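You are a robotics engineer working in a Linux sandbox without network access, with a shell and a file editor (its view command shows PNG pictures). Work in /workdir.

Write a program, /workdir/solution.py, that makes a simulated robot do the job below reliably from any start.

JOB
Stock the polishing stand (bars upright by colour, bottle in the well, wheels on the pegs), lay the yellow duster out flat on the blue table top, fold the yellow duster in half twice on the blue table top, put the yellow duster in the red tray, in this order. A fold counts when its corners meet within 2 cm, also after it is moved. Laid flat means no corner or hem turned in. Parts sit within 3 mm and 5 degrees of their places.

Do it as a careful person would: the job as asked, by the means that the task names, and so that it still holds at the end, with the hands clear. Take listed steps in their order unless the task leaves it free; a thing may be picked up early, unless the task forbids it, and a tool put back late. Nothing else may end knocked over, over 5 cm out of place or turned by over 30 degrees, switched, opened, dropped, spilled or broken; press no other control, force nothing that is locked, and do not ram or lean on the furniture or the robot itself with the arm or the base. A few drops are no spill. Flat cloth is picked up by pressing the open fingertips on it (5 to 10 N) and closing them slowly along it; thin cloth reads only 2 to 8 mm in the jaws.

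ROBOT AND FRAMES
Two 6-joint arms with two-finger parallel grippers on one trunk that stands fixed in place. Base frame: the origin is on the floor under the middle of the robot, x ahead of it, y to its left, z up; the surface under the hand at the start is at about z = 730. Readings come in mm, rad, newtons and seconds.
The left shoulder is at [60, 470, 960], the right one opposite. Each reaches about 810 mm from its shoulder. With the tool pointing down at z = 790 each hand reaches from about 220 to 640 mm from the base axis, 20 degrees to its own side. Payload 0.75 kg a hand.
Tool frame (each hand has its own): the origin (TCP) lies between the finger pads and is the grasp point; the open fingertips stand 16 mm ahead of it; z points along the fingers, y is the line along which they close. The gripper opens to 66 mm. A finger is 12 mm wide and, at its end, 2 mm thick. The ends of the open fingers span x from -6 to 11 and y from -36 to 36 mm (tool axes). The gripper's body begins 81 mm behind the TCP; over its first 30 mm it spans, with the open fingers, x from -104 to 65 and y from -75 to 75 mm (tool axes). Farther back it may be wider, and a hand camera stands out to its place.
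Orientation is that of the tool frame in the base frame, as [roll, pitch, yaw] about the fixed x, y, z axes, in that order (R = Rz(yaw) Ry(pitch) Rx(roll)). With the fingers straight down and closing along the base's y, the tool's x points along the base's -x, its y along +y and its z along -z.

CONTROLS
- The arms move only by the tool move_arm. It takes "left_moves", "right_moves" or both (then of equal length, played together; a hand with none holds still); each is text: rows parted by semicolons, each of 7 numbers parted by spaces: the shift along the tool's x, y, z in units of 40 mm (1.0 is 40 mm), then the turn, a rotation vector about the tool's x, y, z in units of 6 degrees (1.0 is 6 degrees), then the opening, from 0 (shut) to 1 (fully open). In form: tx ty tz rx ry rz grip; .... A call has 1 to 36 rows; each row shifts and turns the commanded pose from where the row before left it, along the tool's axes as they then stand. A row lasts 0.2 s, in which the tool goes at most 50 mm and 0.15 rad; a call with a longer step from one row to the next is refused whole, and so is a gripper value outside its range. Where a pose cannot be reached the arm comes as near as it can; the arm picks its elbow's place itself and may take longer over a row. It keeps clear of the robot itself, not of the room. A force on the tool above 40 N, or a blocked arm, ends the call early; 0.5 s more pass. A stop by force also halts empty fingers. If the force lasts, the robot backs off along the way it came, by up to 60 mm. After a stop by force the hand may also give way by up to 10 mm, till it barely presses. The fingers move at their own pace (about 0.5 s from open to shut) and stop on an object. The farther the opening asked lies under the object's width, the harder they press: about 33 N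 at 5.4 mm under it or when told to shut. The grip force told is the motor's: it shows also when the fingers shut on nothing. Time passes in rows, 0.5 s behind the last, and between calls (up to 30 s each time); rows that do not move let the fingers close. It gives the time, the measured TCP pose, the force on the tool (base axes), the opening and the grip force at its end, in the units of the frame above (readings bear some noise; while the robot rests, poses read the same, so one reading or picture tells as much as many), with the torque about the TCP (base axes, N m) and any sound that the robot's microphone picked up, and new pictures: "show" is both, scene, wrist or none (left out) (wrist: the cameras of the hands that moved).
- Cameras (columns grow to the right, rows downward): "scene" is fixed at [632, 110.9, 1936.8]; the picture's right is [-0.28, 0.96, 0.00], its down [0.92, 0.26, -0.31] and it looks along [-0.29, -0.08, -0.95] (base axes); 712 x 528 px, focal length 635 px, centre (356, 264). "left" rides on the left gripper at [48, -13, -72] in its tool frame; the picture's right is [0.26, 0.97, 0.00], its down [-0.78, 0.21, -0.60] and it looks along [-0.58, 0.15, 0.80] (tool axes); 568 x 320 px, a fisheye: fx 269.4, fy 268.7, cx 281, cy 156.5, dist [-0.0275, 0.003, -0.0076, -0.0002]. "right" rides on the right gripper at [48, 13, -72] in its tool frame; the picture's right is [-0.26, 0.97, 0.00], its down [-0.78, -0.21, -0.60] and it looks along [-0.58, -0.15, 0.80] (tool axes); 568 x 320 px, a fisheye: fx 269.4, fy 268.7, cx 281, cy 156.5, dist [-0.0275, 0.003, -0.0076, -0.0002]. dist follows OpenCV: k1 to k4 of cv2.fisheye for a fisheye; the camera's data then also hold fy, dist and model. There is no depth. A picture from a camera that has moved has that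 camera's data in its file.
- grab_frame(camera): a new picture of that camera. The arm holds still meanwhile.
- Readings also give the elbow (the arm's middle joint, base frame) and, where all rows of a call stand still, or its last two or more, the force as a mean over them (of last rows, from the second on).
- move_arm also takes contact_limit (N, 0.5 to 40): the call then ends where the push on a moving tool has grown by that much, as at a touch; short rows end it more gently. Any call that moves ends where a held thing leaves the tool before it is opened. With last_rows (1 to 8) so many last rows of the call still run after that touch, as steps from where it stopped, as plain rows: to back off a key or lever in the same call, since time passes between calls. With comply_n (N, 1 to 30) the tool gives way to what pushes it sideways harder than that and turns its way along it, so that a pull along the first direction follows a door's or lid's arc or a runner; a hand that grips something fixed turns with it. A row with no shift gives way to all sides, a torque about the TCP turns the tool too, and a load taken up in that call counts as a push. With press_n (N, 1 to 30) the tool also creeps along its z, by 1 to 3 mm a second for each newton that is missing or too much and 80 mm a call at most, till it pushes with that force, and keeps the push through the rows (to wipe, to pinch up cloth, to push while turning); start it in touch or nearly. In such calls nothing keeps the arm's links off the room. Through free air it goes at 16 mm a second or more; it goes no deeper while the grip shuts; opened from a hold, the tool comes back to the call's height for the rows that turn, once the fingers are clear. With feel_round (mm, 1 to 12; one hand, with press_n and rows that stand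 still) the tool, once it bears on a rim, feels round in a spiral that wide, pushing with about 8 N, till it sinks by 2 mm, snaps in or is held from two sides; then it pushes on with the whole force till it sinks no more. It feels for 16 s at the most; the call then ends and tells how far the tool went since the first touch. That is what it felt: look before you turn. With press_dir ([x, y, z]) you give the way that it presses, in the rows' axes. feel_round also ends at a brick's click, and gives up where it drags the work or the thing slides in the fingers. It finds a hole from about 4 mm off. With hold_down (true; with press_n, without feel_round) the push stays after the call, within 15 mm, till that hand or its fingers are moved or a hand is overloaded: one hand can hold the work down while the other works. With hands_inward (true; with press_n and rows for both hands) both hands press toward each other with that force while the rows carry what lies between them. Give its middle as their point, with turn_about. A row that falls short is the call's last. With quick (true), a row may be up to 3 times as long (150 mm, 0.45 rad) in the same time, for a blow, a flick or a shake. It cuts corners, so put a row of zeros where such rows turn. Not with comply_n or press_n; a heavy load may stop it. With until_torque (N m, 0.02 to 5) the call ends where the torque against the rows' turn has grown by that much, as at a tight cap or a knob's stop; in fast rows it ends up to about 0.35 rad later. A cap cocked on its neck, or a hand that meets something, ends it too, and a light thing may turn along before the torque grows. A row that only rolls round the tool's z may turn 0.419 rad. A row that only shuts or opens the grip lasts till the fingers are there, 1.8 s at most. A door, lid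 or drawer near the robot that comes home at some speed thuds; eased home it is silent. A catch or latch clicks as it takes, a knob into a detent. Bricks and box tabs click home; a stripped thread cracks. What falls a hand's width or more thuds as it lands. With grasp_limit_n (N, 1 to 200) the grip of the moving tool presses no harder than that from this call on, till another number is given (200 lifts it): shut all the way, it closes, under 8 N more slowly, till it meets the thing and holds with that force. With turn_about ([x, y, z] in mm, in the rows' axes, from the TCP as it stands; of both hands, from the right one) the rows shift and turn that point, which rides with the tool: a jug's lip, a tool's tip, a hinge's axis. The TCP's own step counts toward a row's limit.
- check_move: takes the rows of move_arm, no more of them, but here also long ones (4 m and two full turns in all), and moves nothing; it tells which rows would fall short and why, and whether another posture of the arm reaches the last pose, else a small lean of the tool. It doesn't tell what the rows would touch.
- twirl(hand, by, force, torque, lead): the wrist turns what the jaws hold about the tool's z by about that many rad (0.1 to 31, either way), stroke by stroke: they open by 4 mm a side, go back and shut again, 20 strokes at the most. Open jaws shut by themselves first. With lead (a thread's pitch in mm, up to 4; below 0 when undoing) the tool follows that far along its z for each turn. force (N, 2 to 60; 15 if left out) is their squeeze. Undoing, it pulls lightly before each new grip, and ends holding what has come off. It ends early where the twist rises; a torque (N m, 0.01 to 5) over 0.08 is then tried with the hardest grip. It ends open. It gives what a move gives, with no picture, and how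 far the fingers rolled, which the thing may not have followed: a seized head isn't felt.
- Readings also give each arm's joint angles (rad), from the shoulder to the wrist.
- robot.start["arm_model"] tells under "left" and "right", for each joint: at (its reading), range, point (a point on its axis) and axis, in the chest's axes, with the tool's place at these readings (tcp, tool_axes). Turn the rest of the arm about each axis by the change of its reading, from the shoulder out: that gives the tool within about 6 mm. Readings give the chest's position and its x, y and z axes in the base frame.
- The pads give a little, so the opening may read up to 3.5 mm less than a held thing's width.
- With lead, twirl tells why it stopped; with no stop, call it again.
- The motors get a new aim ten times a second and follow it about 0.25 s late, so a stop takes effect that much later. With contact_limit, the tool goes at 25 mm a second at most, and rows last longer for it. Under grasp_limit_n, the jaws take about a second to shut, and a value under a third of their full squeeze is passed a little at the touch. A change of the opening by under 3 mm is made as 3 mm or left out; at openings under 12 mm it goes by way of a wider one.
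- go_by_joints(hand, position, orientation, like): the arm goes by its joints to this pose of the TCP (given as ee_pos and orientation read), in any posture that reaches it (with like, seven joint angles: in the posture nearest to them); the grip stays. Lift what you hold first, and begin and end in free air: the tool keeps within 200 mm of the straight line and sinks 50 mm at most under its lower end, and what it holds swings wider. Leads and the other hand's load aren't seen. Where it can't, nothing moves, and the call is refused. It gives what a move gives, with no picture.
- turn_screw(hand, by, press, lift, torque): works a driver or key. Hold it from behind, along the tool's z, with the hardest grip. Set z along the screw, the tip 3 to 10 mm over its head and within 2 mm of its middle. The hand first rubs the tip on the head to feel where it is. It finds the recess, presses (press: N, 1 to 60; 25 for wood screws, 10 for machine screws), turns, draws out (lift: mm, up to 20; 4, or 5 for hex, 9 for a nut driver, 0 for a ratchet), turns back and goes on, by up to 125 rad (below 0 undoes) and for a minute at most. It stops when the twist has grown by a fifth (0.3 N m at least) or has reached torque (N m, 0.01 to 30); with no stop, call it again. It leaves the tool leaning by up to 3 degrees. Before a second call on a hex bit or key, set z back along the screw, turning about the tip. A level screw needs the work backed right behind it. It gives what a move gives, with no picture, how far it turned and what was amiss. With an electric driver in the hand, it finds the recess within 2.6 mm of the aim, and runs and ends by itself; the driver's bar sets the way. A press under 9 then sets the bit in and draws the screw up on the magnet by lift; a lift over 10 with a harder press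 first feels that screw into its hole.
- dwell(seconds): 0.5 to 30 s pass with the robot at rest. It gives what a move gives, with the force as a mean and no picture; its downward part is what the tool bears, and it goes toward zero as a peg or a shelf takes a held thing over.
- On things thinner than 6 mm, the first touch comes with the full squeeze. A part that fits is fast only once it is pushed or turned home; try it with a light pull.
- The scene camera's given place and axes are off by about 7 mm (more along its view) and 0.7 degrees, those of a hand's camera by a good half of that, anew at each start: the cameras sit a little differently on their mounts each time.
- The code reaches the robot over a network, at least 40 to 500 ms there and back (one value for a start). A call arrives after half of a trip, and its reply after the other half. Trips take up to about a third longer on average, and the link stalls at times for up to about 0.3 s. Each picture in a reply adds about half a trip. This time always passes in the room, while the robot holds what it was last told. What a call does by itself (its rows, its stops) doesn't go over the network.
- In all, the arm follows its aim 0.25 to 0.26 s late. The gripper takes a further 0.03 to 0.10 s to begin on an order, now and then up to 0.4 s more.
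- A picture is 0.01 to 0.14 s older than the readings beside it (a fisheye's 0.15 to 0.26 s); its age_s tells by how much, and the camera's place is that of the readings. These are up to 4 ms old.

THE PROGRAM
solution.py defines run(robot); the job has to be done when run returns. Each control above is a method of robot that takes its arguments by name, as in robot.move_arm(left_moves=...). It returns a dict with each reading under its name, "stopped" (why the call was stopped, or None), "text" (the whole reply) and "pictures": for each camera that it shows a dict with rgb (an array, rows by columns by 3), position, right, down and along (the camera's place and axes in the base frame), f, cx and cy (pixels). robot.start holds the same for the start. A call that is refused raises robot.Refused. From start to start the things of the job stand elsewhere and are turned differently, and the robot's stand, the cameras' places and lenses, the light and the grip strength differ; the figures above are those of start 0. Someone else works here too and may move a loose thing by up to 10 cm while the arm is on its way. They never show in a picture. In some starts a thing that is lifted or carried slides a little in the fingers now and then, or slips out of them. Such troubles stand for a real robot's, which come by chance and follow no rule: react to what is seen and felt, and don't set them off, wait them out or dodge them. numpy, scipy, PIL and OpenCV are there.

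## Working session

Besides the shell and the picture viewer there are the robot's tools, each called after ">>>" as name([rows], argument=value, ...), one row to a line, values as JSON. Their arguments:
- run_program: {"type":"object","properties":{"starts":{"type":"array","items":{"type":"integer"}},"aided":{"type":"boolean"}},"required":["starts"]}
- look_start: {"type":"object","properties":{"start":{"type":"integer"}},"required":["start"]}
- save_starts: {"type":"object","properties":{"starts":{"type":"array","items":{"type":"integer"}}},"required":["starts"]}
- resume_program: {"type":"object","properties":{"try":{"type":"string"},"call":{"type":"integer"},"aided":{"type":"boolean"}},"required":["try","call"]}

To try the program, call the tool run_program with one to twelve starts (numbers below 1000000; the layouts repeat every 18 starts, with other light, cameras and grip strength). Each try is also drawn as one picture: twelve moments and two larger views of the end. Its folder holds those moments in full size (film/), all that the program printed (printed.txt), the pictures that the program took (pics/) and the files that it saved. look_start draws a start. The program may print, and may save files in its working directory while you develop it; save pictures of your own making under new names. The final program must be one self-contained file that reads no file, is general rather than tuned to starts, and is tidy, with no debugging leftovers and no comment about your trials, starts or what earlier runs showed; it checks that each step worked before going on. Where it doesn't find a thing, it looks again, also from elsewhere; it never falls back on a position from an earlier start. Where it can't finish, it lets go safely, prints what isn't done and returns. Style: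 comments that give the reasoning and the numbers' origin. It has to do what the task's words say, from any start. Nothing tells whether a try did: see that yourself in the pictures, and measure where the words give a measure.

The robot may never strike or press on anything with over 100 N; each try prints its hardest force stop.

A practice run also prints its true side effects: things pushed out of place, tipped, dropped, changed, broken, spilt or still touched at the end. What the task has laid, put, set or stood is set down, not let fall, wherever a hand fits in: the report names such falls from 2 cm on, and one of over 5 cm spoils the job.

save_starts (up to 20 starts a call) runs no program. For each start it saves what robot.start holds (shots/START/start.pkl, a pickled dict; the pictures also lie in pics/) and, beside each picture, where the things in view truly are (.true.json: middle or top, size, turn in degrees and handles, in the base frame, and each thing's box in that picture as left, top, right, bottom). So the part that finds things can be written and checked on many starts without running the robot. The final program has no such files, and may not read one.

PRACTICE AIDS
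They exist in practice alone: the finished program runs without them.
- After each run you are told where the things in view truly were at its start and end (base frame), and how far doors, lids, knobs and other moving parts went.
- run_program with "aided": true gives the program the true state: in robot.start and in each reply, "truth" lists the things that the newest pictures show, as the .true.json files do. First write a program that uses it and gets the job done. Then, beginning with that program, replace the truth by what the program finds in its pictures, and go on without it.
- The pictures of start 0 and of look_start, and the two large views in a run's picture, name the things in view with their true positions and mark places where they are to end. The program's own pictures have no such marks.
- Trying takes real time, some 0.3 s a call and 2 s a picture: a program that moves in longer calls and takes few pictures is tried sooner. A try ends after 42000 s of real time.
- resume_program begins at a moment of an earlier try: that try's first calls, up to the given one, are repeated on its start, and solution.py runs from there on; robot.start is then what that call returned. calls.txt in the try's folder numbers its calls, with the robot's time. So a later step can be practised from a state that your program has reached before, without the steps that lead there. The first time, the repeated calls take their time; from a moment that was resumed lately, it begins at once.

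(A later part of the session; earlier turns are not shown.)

View /workdir/v/a.png

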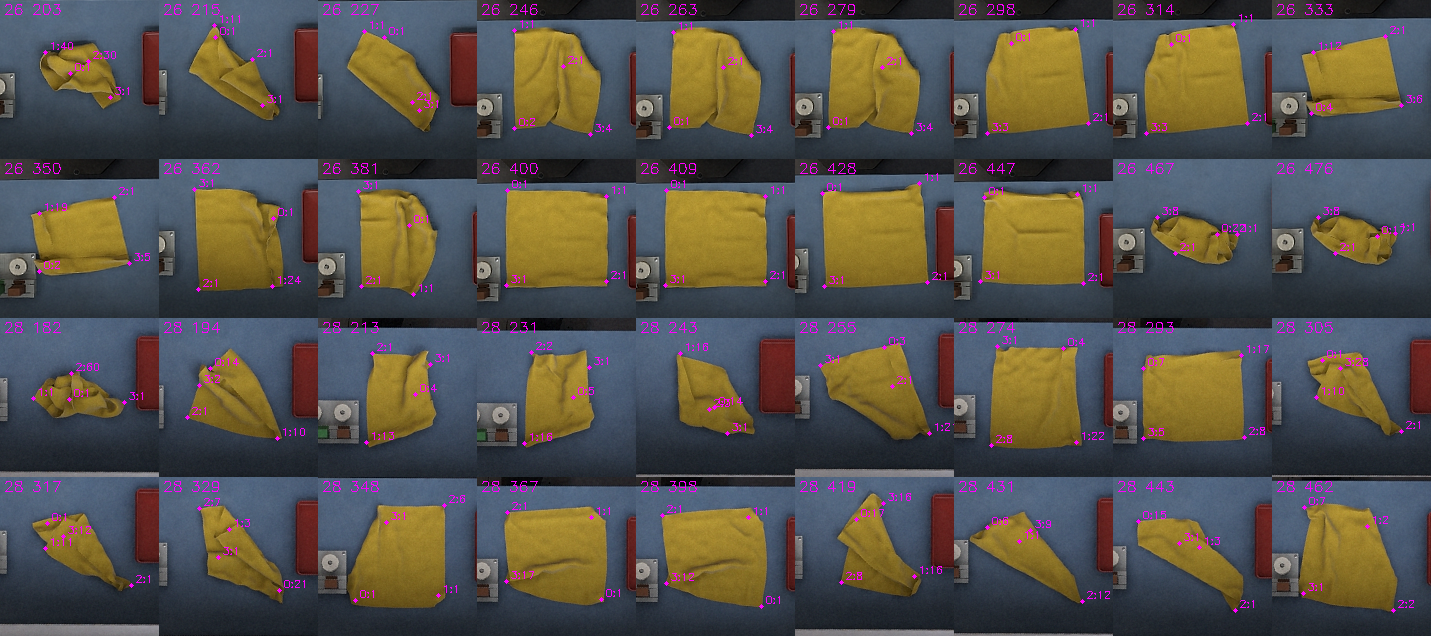

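```bash
cd /workdir
cat > dev/seq.py <<'EOF'
"""seq.py run: the spreading moves with the area after each"""
import sys,glob,re
for d in sorted(glob.glob('/workdir/runs/%s_*'%sys.argv[1]),key=lambda d:int(d.split('start')[-1])):
    out=[];t=open(d+'/out.txt').read()
    for l in t.split('\n'):
        m=re.search(r'RECT \[.*?\] +\[.*?\] ([\d.]+)',l)
        if m: out.append('%d'%round(100*(float(m.group(1))/292)**2))
        m=re.search(r'DOING (\S+)',l)
        if m: out.append(m.group(1)[-1])
        if '] LOST' in l: out.append('!')
        if '] FLAT' in l: out.append(' FLAT')
    print(d.split('start')[-1],''.join(out))
EOF
python3 dev/seq.py 089; cat dev/dry.py; cat dev/replay.py | head -30; python3 -c "
import resource,numpy,cv2
print(resource.getrusage(0).ru_maxrss/1024)
from scipy.ndimage import gaussian_filter1d, map_coordinates
print(resource.getrusage(0).ru_maxrss/1024)
from scipy.optimize import least_squares
from scipy.spatial.transform import Rotation
print(resource.getrusage(0).ru_maxrss/1024)"
```

```text
18 29T36T43T44T41W68L98I99 FLAT
19 28T57W98I98L99I99L98I98O62I62W100I100 FLAT
20 31T43T50T52T36T99I99L99I100 FLAT
21 29T61W79F69L99I100 FLAT
22 29T33T49W49T42W73W98I98 FLAT
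24 23T35T53W!54W80F74L100I101 FLAT
25 30T41T44T50W86W74W88F79L99 FLAT
26 31T36T45W75F!78I78L93I93F59W!58T78W65F95I94L95L90W27T!27T
28 26T49W50L!51T40T61W84W84T37T33T41W84W87I86W!46T39T42W81T
30 27T41T49W83L!83W!80F53W82T40T36T46T30T36T30T34T33T43T35T
32 28T40T
35 29T!30T47R47T43W46T62T54W73T44T40R41W57T60W78F69L99I99 FLAT
"""dry run helpers: restore a checkpoint with a fake robot that follows paths exactly"""
from off import *
import types
def restore(path):
    w=Folder.__new__(Folder); w.left=Arm.__new__(Arm); w.right=Arm.__new__(Arm); w.arms=(w.left,w.right); w.sightings=[]
    class U(pickle.Unpickler):
        def persistent_load(s,i): return Pose(i[1],i[2]) if i[0]=='Pose' else getattr(w,i[1]) if i[0]=='Arm' else Part(i[1],Pose(i[2],i[3])) if i[0]=='Part' else None
    d=U(open(path,'rb')).load(); w.__dict__.update(d['w'])
    for k,v in d['arms'].items(): getattr(w,k).__dict__.update(v)
    w.truth=d['truth']; w.log=[]
    def play(paths,openings=None,pressing=False,**o):
        for arm,path in paths.items():
            qs=np.array([arm.q]+[arm.solve(p) for p in path]); jump=np.abs(np.diff(qs,axis=0)).max()
            if jump>0.5: print('   JUMP',arm.name,jump.round(2))
            arm.read_q=arm.solve(path[-1])-arm.offset
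            if openings and arm in openings: arm.width=arm.opening=max(2.5,np.atleast_1d(openings[arm])[-1])
        w.log.append(paths)
    def still(openings,rows=1,**o):
        for arm,v in openings.items(): arm.width=arm.opening=max(2.5,np.atleast_1d(v)[-1])
    w.play=play; w.hold_still=still; w.press=lambda arm,f,way: play({arm:[arm.pose.raised(-9)]})
    return w
def note(*a):
    if a[0] not in ('pressed','pinched') or (a[0]=='pressed' and VERB): print('  ',*[('%.2f'%x if isinstance(x,float) else x) for x in a])
VERB=False
lib.note=note
import traceback; lib.traceback=traceback
from off import *
import json,os
from PIL import Image
class Mock:
    class Refused(Exception): pass
    def __init__(s,start): s.start=pickle.load(open('/workdir/shots/%d/start.pkl'%start,'rb')); s.next=None
    def grab_frame(s,camera): return {'pictures':{camera:s.next}}
def pic(f):
    d=json.load(open(f[:-4]+'.json'));d['rgb']=np.array(Image.open(f).convert('RGB'));return d
def views(run,w):
    out=[]
    for f in sorted(glob.glob('/workdir/runs/%s/pics/*.png'%run)):
        n,name=os.path.basename(f)[:-4].split('_')
        if int(n)==0: continue
        p=pic(f);w.robot.next=p
        arm={'left':w.left,'right':w.right}.get(name)
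        if arm:
            arm.read_pose=given_pose(p)*w.given[name].inv();arm.read_q=arm.solve(arm.read_pose)
        else:
            for a in w.arms:
                o=np.sign(a.shoulder[1]);a.read_pose=Pose(a.shoulder+(215,o*170,10),hand_turn(o*20*DEG));a.read_q=a.solve(a.read_pose)
        out.append(w.look(arm));out[-1].n=int(n)
    return out
def loadck(path,w):
    class U(pickle.Unpickler):
        def persistent_load(s, i): return Pose(i[1], i[2]) if i[0] == 'Pose' else getattr(w, i[1]) if i[0] == 'Arm' else Part(i[1], Pose(i[2], i[3])) if i[0] == 'Part' else None
    d=U(open(path,'rb')).load();w.__dict__.update(d['w'])
    for k,v in d['arms'].items(): getattr(w,k).__dict__.update(v)
    return w
def truth(st): return json.load(open('/workdir/shots/%d/pics/000_scene.true.json'%st))['things']
42.7421875
74.2890625
90.32421875
```

```bash
cd /workdir && ls runs/089_start30 | grep -v -E '^(v|ck)[0-9]+.pkl' ; cat dev/pin.py; python3 dev/pin.py 089 | cut -c1-200 | head -40
```

```text
calls.txt
film
film.png
out.txt
pics
printed.txt
solution.py
"""python3 dev/pin.py run : each pinch with the nearest true corner"""
import sys,glob,re,numpy as np
for d in sorted(glob.glob('/workdir/runs/%s*'%sys.argv[1])):
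    print('==',d.split('/')[-1]); C=None; out=''
    for l in open(d+'/out.txt'):
        n=l[1:].split()[0] if l[0]=='[' else ''
        m=re.search(r'SPREAD\S* CLOTH (\[\[.*?\]\]).*open (\S+)',l)
        if m:
            C=np.array(eval(m.group(1)))
            if out: print(out)
            out='%s o%s '%(n,m.group(2))
        m=re.search(r'DOING (\S+)',l)
        if m: out+=m.group(1)[-1]+' '
        m=re.search(r'pressed (\w+) \[(.*?)\].*heading (\S+) lean (\S+)',l)
        if m and C is not None:
            p=np.array(m.group(2).split(),float); dd=np.linalg.norm(C[:,:2]-p[:2],axis=1); k=dd.argmin()
            out+='| %s (%d,%d) z%.1f c%d@%d h%d l%d '%(m.group(1)[0],p[0],p[1],p[2]-730,k,dd[k],float(m.group(3)),float(m.group(4)))
        m=re.search(r'pinched (left|right) .* (\S+)$',l)
        if m and C is not None: out+='w%.1f '%float(m.group(2))
        m=re.search(r'\] run (\S+) (\S+)',l)
        if m: out+='run%d ap%d '%(float(m.group(1)),float(m.group(2)))
        m=re.search(r'LOST \S+ (.*)',l)
        if m: out+='LOST '+','.join(eval(m.group(1))[1:4])
    print(out)
== 089_start18
317 o0.30 T | l (508,-26) z5.8 c1@10 h-47 l30 w3.1 
329 o0.36 T | l (418,-14) z3.7 c2@26 h-169 l12 w2.9 
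341 o0.43 T | l (595,191) z5.1 c3@43 h0 l12 w5.1 
353 o0.45 T | l (468,-20) z5.0 c1@40 h-47 l18 w2.7 
365 o0.41 W | l (308,71) z4.6 c3@20 h74 l36 w3.0 | r (436,13) z5.0 c2@86 h44 l12 w2.2 run265 ap131 
384 o0.67 L | r (300,171) z8.0 c3@11 h82 l36 w3.0 | l (566,173) z3.6 c0@20 h2 l6 w1.2 run265 ap258 
403 o0.97 I 
413 o0.98 | l (289,201) z1.8 c0@20 h-85 l0 w2.7 | r (307,-59) z3.3 c3@17 h94 l0 w2.9 | l (381,187) z2.2 c0@109 h0 l2 w3.6 | l (391,63) z3.0 c3@165 h-7 l4 w7.8 
== 089_start19
186 o0.29 T | l (545,161) z4.3 c3@12 h-43 l24 w1.8 
198 o0.58 W | r (307,94) z3.3 c0@23 h22 l12 w3.3 | l (525,180) z3.0 c3@23 h22 l6 w4.3 run265 ap227 
217 o0.96 I 
226 o0.96 L | l (294,-109) z2.2 c0@24 h-96 l12 w4.2 | r (551,-85) z4.2 c1@19 h-6 l18 w1.6 run200 ap254 
246 o0.97 I 
255 o0.97 L | r (289,-85) z1.9 c1@25 h89 l0 w2.4 | l (295,165) z1.4 c0@28 h-90 l0 w4.2 run265 ap243 
274 o0.96 I 
283 o0.97 O | l (295,157) z1.2 c0@28 h-91 l0 w10.1 | r (295,-91) z2.1 c1@27 h88 l0 w2.9 run0 ap241 
302 o0.61 I 
311 o0.61 W | l (278,122) z1.1 c3@27 h-87 l0 w2.2 | r (297,-120) z1.9 c2@26 h92 l0 w2.9 run265 ap236 
330 o0.98 I 
339 o0.98 | l (278,160) z1.1 c3@17 h-88 l0 w4.0 | r (292,-101) z1.9 c2@26 h91 l0 w2.3 | l (331,156) z1.5 c3@69 h1 l2 w6.7 | l (354,23) z2.3 c2@164 h0 l4 w11.9 
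== 089_start20
252 o0.32 T | l (487,48) z2.7 c1@22 h102 l6 w1.9 
265 o0.44 T | l (289,97) z3.4 c3@29 h28 l6 w4.3 
277 o0.50 T | l (313,49) z2.5 c1@16 h73 l0 w2.4 
289 o0.53 T | l (546,283) z0.0 c1@17 h-83 l0 w2.4 
301 o0.37 T | l (340,40) z2.8 c3@11 h-164 l0 w4.3 
313 o0.97 I 
329 o0.97 L | l (309,274) z1.2 c2@18 h-87 l0 w2.4 | r (326,8) z3.9 c1@15 h92 l0 w3.1 run264 ap258 
348 o0.97 I 
365 o0.98 | r (283,-1) z3.8 c1@20 h87 l0 w2.9 | l (294,256) z1.7 c2@22 h-92 l0 w2.6 | l (347,259) z1.2 c2@69 h1 l2 w3.8 | l (357,128) z2.8 c2@163 h0 l4 w7.7 
== 089_start21
247 o0.30 T | l (514,141) z2.0 c1@17 h-134 l0 w2.0 
259 o0.62 W | r (328,121) z5.8 c3@24 h70 l18 w2.2 | l (348,289) z2.1 c2@63 h80 l0 w3.8 run265 ap161 
278 o0.78 F | r (305,105) z5.3 c3@28 h78 l12 w2.3 | l (558,87) z4.0 c0@17 h-11 l18 w3.0 run0 ap247 
297 o0.68 L | r (261,116) z6.4 c2@42 h104 l24 w2.1 | l (286,352) z2.0 c1@17 h-95 l0 w5.3 run265 ap229 
316 o0.98 I 
325 o0.98 | l (296,353) z2.1 c1@14 h-89 l0 w5.6 | r (307,93) z5.3 c2@20 h90 l12 w2.3 | l (350,326) z2.1 c1@73 h6 l2 w13.4 
== 089_start22
```

```bash
cd /workdir && cat > dev/loss.py <<'EOF'
"""loss.py runs: pinch widths and whether the hand then lost the cloth"""
import sys,glob,re,numpy as np
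rows=[]
for r in sys.argv[1:]:
  for d in sorted(glob.glob('/workdir/runs/%s_*'%r)):
    cur=[];letter=''
    for l in open(d+'/out.txt'):
        if '] FLAT' in l: break
        m=re.search(r'DOING (\S+)',l)
        if m or 'SPREAD?' in l:
            rows+=[(letter,cur,False,'')] if cur else []; cur=[]
            if m: letter=m.group(1)[-1]; where=d.split('/')[-1]+l.split()[0]
        m=re.search(r'pinched (left|right) .* (\S+)$',l)
        if m: cur.append(float(m.group(2)))
        m=re.search(r'LOST \S+ (.*)',l)
        if m: rows.append((letter,cur,True,where+' '+','.join(eval(m.group(1))[2:5]))); cur=[]
for lo,hi in ((0,.8),(.8,1.5),(1.5,1.9),(1.9,2.3),(2.3,3),(3,20)):
    s=[r for r in rows if r[1] and lo<=min(r[1])<hi]; print(lo,hi,len(s),sum(r[2] for r in s))
for r in rows:
    if r[2] and r[3].startswith(sys.argv[-1]): print(r)
EOF
python3 dev/loss.py 045 089
```

```text
0 0.8 8 8
0.8 1.5 3 2
1.5 1.9 12 2
1.9 2.3 32 1
2.3 3 53 0
3 20 68 3
('W', [4.6, 3.6], True, '089_start24[240 fling,carry_both,bear')
('F', [1.8, 0.0], True, '089_start26[246 take_hem,pinch_both,pinch')
('W', [3.2, 0.0], True, '089_start26[333 take_hem,pinch_both,pinch')
('T', [0.0], True, '089_start26[467 pinch,check_hold')
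('L', [6.2, 2.0], True, '089_start28[213 fling,carry_both,bear')
('W', [2.3, 1.6], True, '089_start28[398 fling,carry_both,bear')
('L', [2.9, 0.0], True, '089_start30[222 take_hem,pinch_both,pinch')
('W', [3.0, 0.0], True, '089_start30[239 take_hem,pinch_both,pinch')
('T', [1.1], True, '089_start35[245 lay_trail,carry,bear')
```

```bash
cd /workdir && cat > dev/traymove.py <<'EOF'
"""traymove.py run: when the tray (truly) moved"""
import sys,glob,pickle,re,numpy as np
for d in sorted(glob.glob('/workdir/runs/%s_*'%sys.argv[1])):
    log=[(int(l[1:].split()[0]),l.split('] ',1)[1].split()[:2]) for l in open(d+'/out.txt') if l[0]=='[' and re.search(r'\] (DOING|= |PLAN|FLAT|STEP)',l)]
    last=first=None;out=[]
    for f in sorted(glob.glob(d+'/v*.pkl'),key=lambda f:int(f.split('/v')[-1][:-4])):
        t=[t for t in pickle.load(open(f,'rb'))['truth'] or [] if t['name']=='red tray' and 'middle' in t]
        if not t: continue
        p=np.array(t[0]['middle'][:2]); n=int(f.split('/v')[-1][:-4])
        if first is None: first=p
        if last is not None and np.linalg.norm(p-last)>2:
            w=[x for k,x in log if k<n][-1]; out.append('%d:%s%s'%(n,w[1][-1] if w[0]=='DOING' else ''.join(w),(p-last).astype(int).tolist()))
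        last=p
    print(d.split('start')[-1],(last-first).astype(int) if first is not None else '',*out)
EOF
python3 dev/traymove.py 089; python3 dev/traymove.py 045; python3 dev/traymove.py 079
```

```text
18 
19 
20 
21 
22 
24 
25 
26 
28 
30 
32 
35 
0 
1 
10 
12 
17 
2 
7 
8 
0 
```

```bash
cd /workdir && python3 -c "
import pickle
for t in pickle.load(open('runs/089_start30/v222.pkl','rb'))['truth']: print(t)" | cut -c1-220 | grep -E 'tray|duster'
```

```text
{'name': 'yellow duster', 'centre': [434.0, 16.0, 733.0], 'corners': [[297.0, 136.0, 754.0], [292.0, -59.0, 736.0], [576.0, -119.0, 760.0], [572.0, 161.0, 731.0]], 'top_z': 760.0, 'own_corners': [[324.0, 10.0, 735.0], [2
{'name': 'red tray', 'top': [350.0, 325.0, 734.0], 'size': [200.0, 200.0], 'yaw': 90.0}
{'name': 'white tray', 'centre': [92.0, 632.0, 740.0], 'size': [190.0, 95.0, 20.0], 'yaw': 0.0, 'tilt': 0, 'foot_top_z': [730.0, 750.0]}
```

```bash
cd /workdir && sed -i "s/ and 'middle' in t\]/ and 'top' in t]/; s/t\[0\]\['middle'\]/t[0]['top']/" dev/traymove.py; python3 dev/traymove.py 089; python3 dev/traymove.py 045; python3 dev/traymove.py 079;  python3 dev/traymove.py 039
```

```text
18 [0 0]
19 [0 0]
20 [0 0]
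21 [0 0]
22 [0 0]
24 [0 0]
25 [0 0]
26 [0 0]
28 [0 0]
30 [0 0]
32 [0 0]
35 [0 0]
0 [0 0]
1 [0 0]
10 [0 0]
12 [0 0]
17 [0 0]
2 [0 0]
7 [0 0]
8 [0 0]
0 [0 0]
0 [0 0]
1 [0 0]
10 [0 0]
12 [0 0]
14 [0 0]
16 [0 0]
17 [0 0]
2 [0 0]
3 [0 0]
4 [0 0]
7 [0 0]
8 [0 0]
```

```bash
cd /workdir && python3 - <<'EOF'
import pickle,glob,numpy as np
for d in ('098_start0','100_start0','096_start0'):
  for f in sorted(glob.glob('runs/%s/v*.pkl'%d))[-7:]:
    v=pickle.load(open(f,'rb')); t=[t['top'] for t in v['truth'] if t['name']=='red tray' and 'top' in t]
    p,R,w=v['hands']['left']; print(f[5:],t,(p+R@[3.4,0,16]).round(),w)
EOF
python3 dev/tv.py 4 0.8 130,130 098:344,346,348,351 099:365 100:341,357
```

```text
098_start0/v335.pkl [[450.0, 375.0, 734.0]] [270. 635. 960.] 65.9
098_start0/v341.pkl [[450.0, 375.0, 734.0]] [369.  54. 733.] 9.4
098_start0/v344.pkl [[450.0, 375.0, 734.0]] [441. 411. 745.] 8.8
098_start0/v346.pkl [[450.0, 375.0, 734.0]] [441. 411. 738.] 8.8
098_start0/v348.pkl [[453.0, 393.0, 734.0]] [445. 421. 738.] 44.5
098_start0/v351.pkl [[453.0, 393.0, 734.0]] [276. 638. 954.] 44.6
100_start0/v327.pkl [[450.0, 375.0, 734.0]] [271. 636. 959.] 40.2
100_start0/v341.pkl [[450.0, 375.0, 734.0]] [272. 631. 959.] 50.1
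100_start0/v347.pkl [[450.0, 375.0, 734.0]] [399.  32. 732.] 6.4
100_start0/v350.pkl [[450.0, 375.0, 734.0]] [440. 409. 748.] 6.1
100_start0/v352.pkl [[450.0, 375.0, 734.0]] [440. 409. 738.] 6.1
100_start0/v354.pkl [[454.0, 394.0, 734.0]] [447. 420. 738.] 44.2
100_start0/v357.pkl [[454.0, 394.0, 734.0]] [271. 637. 955.] 44.6
096_start0/v336.pkl [[450.0, 375.0, 734.0]] [271. 634. 962.] 65.9
096_start0/v338.pkl [[450.0, 375.0, 734.0]] [335. -18. 789.] 65.9
096_start0/v345.pkl [[450.0, 375.0, 734.0]] [412.  50. 732.] 9.8
096_start0/v348.pkl [[450.0, 375.0, 734.0]] [440. 420. 745.] 9.0
096_start0/v352.pkl [[450.0, 375.0, 734.0]] [275. 638. 955.] 23.8
096_start0/v364.pkl [[450.0, 375.0, 734.0]] [274. 637. 953.] 65.8
096_start0/v366.pkl [[450.0, 375.0, 734.0]] [360. 356. 798.] 65.8
```

View /workdir/v/a.png

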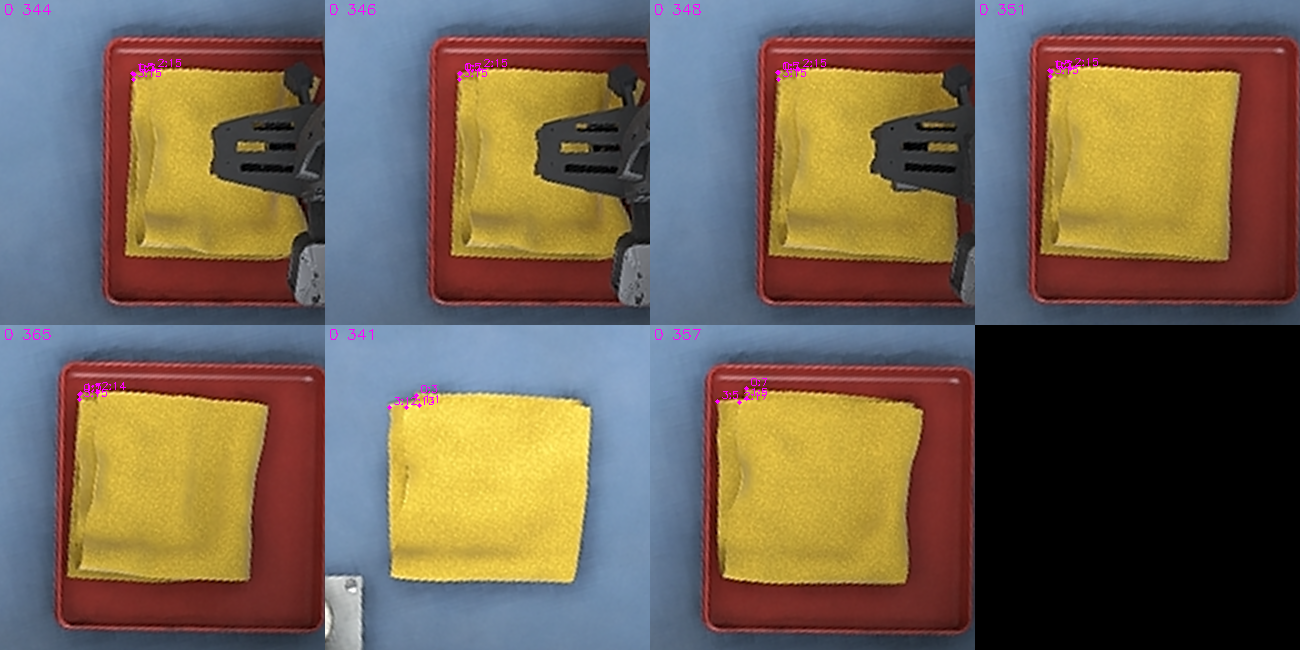

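```bash
cd /workdir && cat > dev/tstat.py <<'EOF'
import sys,glob,re,numpy as np,collections
S=collections.defaultdict(list)
for r in sys.argv[1:]:
  for d in sorted(glob.glob('/workdir/runs/%s_*'%r)):
    R=[]
    for l in open(d+'/out.txt'):
        if '] FLAT' in l: break
        m=re.search(r'SPREAD\S* CLOTH (\[\[.*?\]\]).*open (\S+)',l)
        if m: R.append(dict(C=np.array(eval(m.group(1))),o=float(m.group(2)),l='',p=[],w=[],lost=False))
        if not R: continue
        m=re.search(r'DOING (\S+)',l)
        if m: R[-1]['l']=m.group(1)[-1]
        m=re.search(r'pressed (\w+) \[(.*?)\]',l)
        if m: R[-1]['p'].append(np.array(m.group(2).split(),float)[:2])
        m=re.search(r'pinched (left|right) .* (\S+)$',l)
        if m: R[-1]['w'].append(float(m.group(2)))
        if '] LOST' in l: R[-1]['lost']=True
    for i,a in enumerate(R[:-1]):
        if a['l']!='T' or a['lost'] or not a['p']: continue
        dd=np.linalg.norm(a['C'][:,:2]-a['p'][0],axis=1); k=dd.argmin(); a['k']=k if dd[k]<35 else None
        b=R[i+1]; good=b['l'] in 'WLFR' and b['l']!='' and max([x['o'] for x in R[i+2:i+4]]+[0])>0.75
        prev=R[i-1].get('k','x') if i else 'x'
        rel='nocorner' if a['k'] is None else 'corner' if prev in ('x',None) else 'same' if prev==k else 'opp' if (prev-k)%2==0 else 'adj'
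        for key in (rel,'k%s'%(a['k'] if a['k'] is None else a['k']%2),'w%s'%(a['w'][0]>3),'first' if i==0 else 'later'): S[key].append((b['o'],b['l']!='T',good))
for k,v in sorted(S.items()): print(k,len(v),np.mean(v,0).round(2))
EOF
python3 dev/tstat.py 045 089
```

```text
adj 1 [0.43 0.   0.  ]
corner 27 [0.47 0.52 0.3 ]
first 18 [0.4  0.44 0.17]
k0 17 [0.4  0.29 0.18]
k1 30 [0.5  0.57 0.3 ]
kNone 37 [0.37 0.49 0.08]
later 66 [0.43 0.48 0.18]
nocorner 37 [0.37 0.49 0.08]
opp 9 [0.53 0.44 0.22]
same 10 [0.39 0.4  0.2 ]
wFalse 33 [0.44 0.42 0.21]
wTrue 51 [0.41 0.51 0.16]
```

```bash
cd /workdir && for r in 096 097 100 086 088; do echo == $r; grep -h -E 'tabs|\] end|\] tips|= f2|= s2|= sm|pinched left|\] laid|\] up' runs/${r}_*/out.txt | sed -E 's/^\[([0-9]+) [^]]*\]/\1/; s/ +/ /g; s/sides.*//' | tail -n +1 | cut -c1-130 | awk '$1>=301' | head -9; done
```

```text
== 096
308 pinched left [390. 169.1 3.3] [ 4.6 2.7 -1. ] 3.50
309 tabs [52.5]
311 up CLOTH [[326, -67, 1], [334, -66, 1], [366, 100, 81], [356, 105, 89]] 
311 end [393.4 -67.7] -0.86 [ -1.8 -78.4]
313 laid CLOTH [[329, -67, 1], [336, -66, 1], [346, 11, 7], [341, 18, 16]] 
313 tips [395.2 -16.3 741.9] [392.6 -17.2] 2.77
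317 = f2 [[-65, -73, 1], [-57, -72, 1], [-55, -55, 25], [-64, -73, 19]] top 30 32 [145. 148.] 1
329 = s2 [[-67, -72, 2], [-59, -71, 1], [-60, -60, 14], [-66, -75, 5]] top 27 18 [146. 149.] 0
344 pinched left [403.8 49.9 4.9] [ 8.7 0.5 -2.4] 9.80
== 097
306 pinched left [383.9 169.9 3.2] [ 4.5 3.6 -0.9] 3.50
307 tabs [55.3]
309 up CLOTH [[322, -62, 1], [328, -60, 1], [340, 93, 75], [349, 101, 86]] 
309 end [388.9 -63.1] 0.25 [ 3.8 -74.4]
311 laid CLOTH [[322, -62, 1], [328, -60, 1], [340, 14, 9], [348, 25, 17]] 
311 tips [389.9 -7.1 745.7] [388.6 -9.8] 0.42
315 = f2 [[-67, -73, 2], [-60, -72, 1], [-54, -53, 22], [-59, -73, 19]] top 33 31 [144. 149.] 0
327 = s2 [[-68, -72, 3], [-61, -71, 1], [-58, -58, 13], [-62, -75, 8]] top 29 20 [145. 150.] -1
357 pinched left [402.8 61.8 4.7] [ 9.3 0.7 -1.8] 9.40
== 100
306 pinched left [385.2 169. 3.5] [ 4.8 4.1 -1.1] 4.00
307 tabs [47.7]
309 up CLOTH [[321, -70, 1], [328, -68, 1], [346, 88, 81], [342, 93, 94]] 
309 end [389. -71.6] 0.36 [ 1.7 -88.1]
311 laid CLOTH [[321, -71, 1], [328, -69, 1], [340, -14, 8], [336, -4, 18]] 
311 tips [391.9 -32.5 748.4] [388.6 -33.9] 6.20
315 = f2 [[-70, -60, 3], [-63, -59, 1], [-55, -63, 21], [-59, -81, 11]] top 34 25 [146. 153.] 1
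327 = sm [[-71, -57, 3], [-65, -56, 1], [-57, -67, 12], [-62, -79, 1]] top 23 24 [148. 155.] 1
346 pinched left [391.3 32.2 4.8] [ 7.9 -0.4 -2.5] 6.40
== 086
306 pinched left [355.6 184. 3.4] [ 3.7 3.2 -1.1] 3.40
307 tabs [49.5]
309 up CLOTH [[297, -48, 3], [277, -49, 1], [306, 113, 77], [320, 103, 88]] 
309 end [344.8 -55.7] -2.33 [ -4.1 -81.4]
311 laid CLOTH [[294, -50, 3], [277, -50, 1], [295, 26, 8], [313, 19, 17]] 
311 tips [349.1 -7.8 742.4] [348.8 -8.4] 0.53
315 = f2 [[288, -52, 3], [277, -50, 1], [282, -35, 24], [286, -52, 20]] top 37.00 {'10': 11, '20': 28, '21': 28, '30': 17, '31': 2
== 088
340 pinched left [361.1 51.8 4.7] [ 7.7 0.4 -2.2] 9.10
344 laid CLOTH [[371, 297, 7], [371, 297, 5], [369, 312, 15], [378, 296, 15]] 
```

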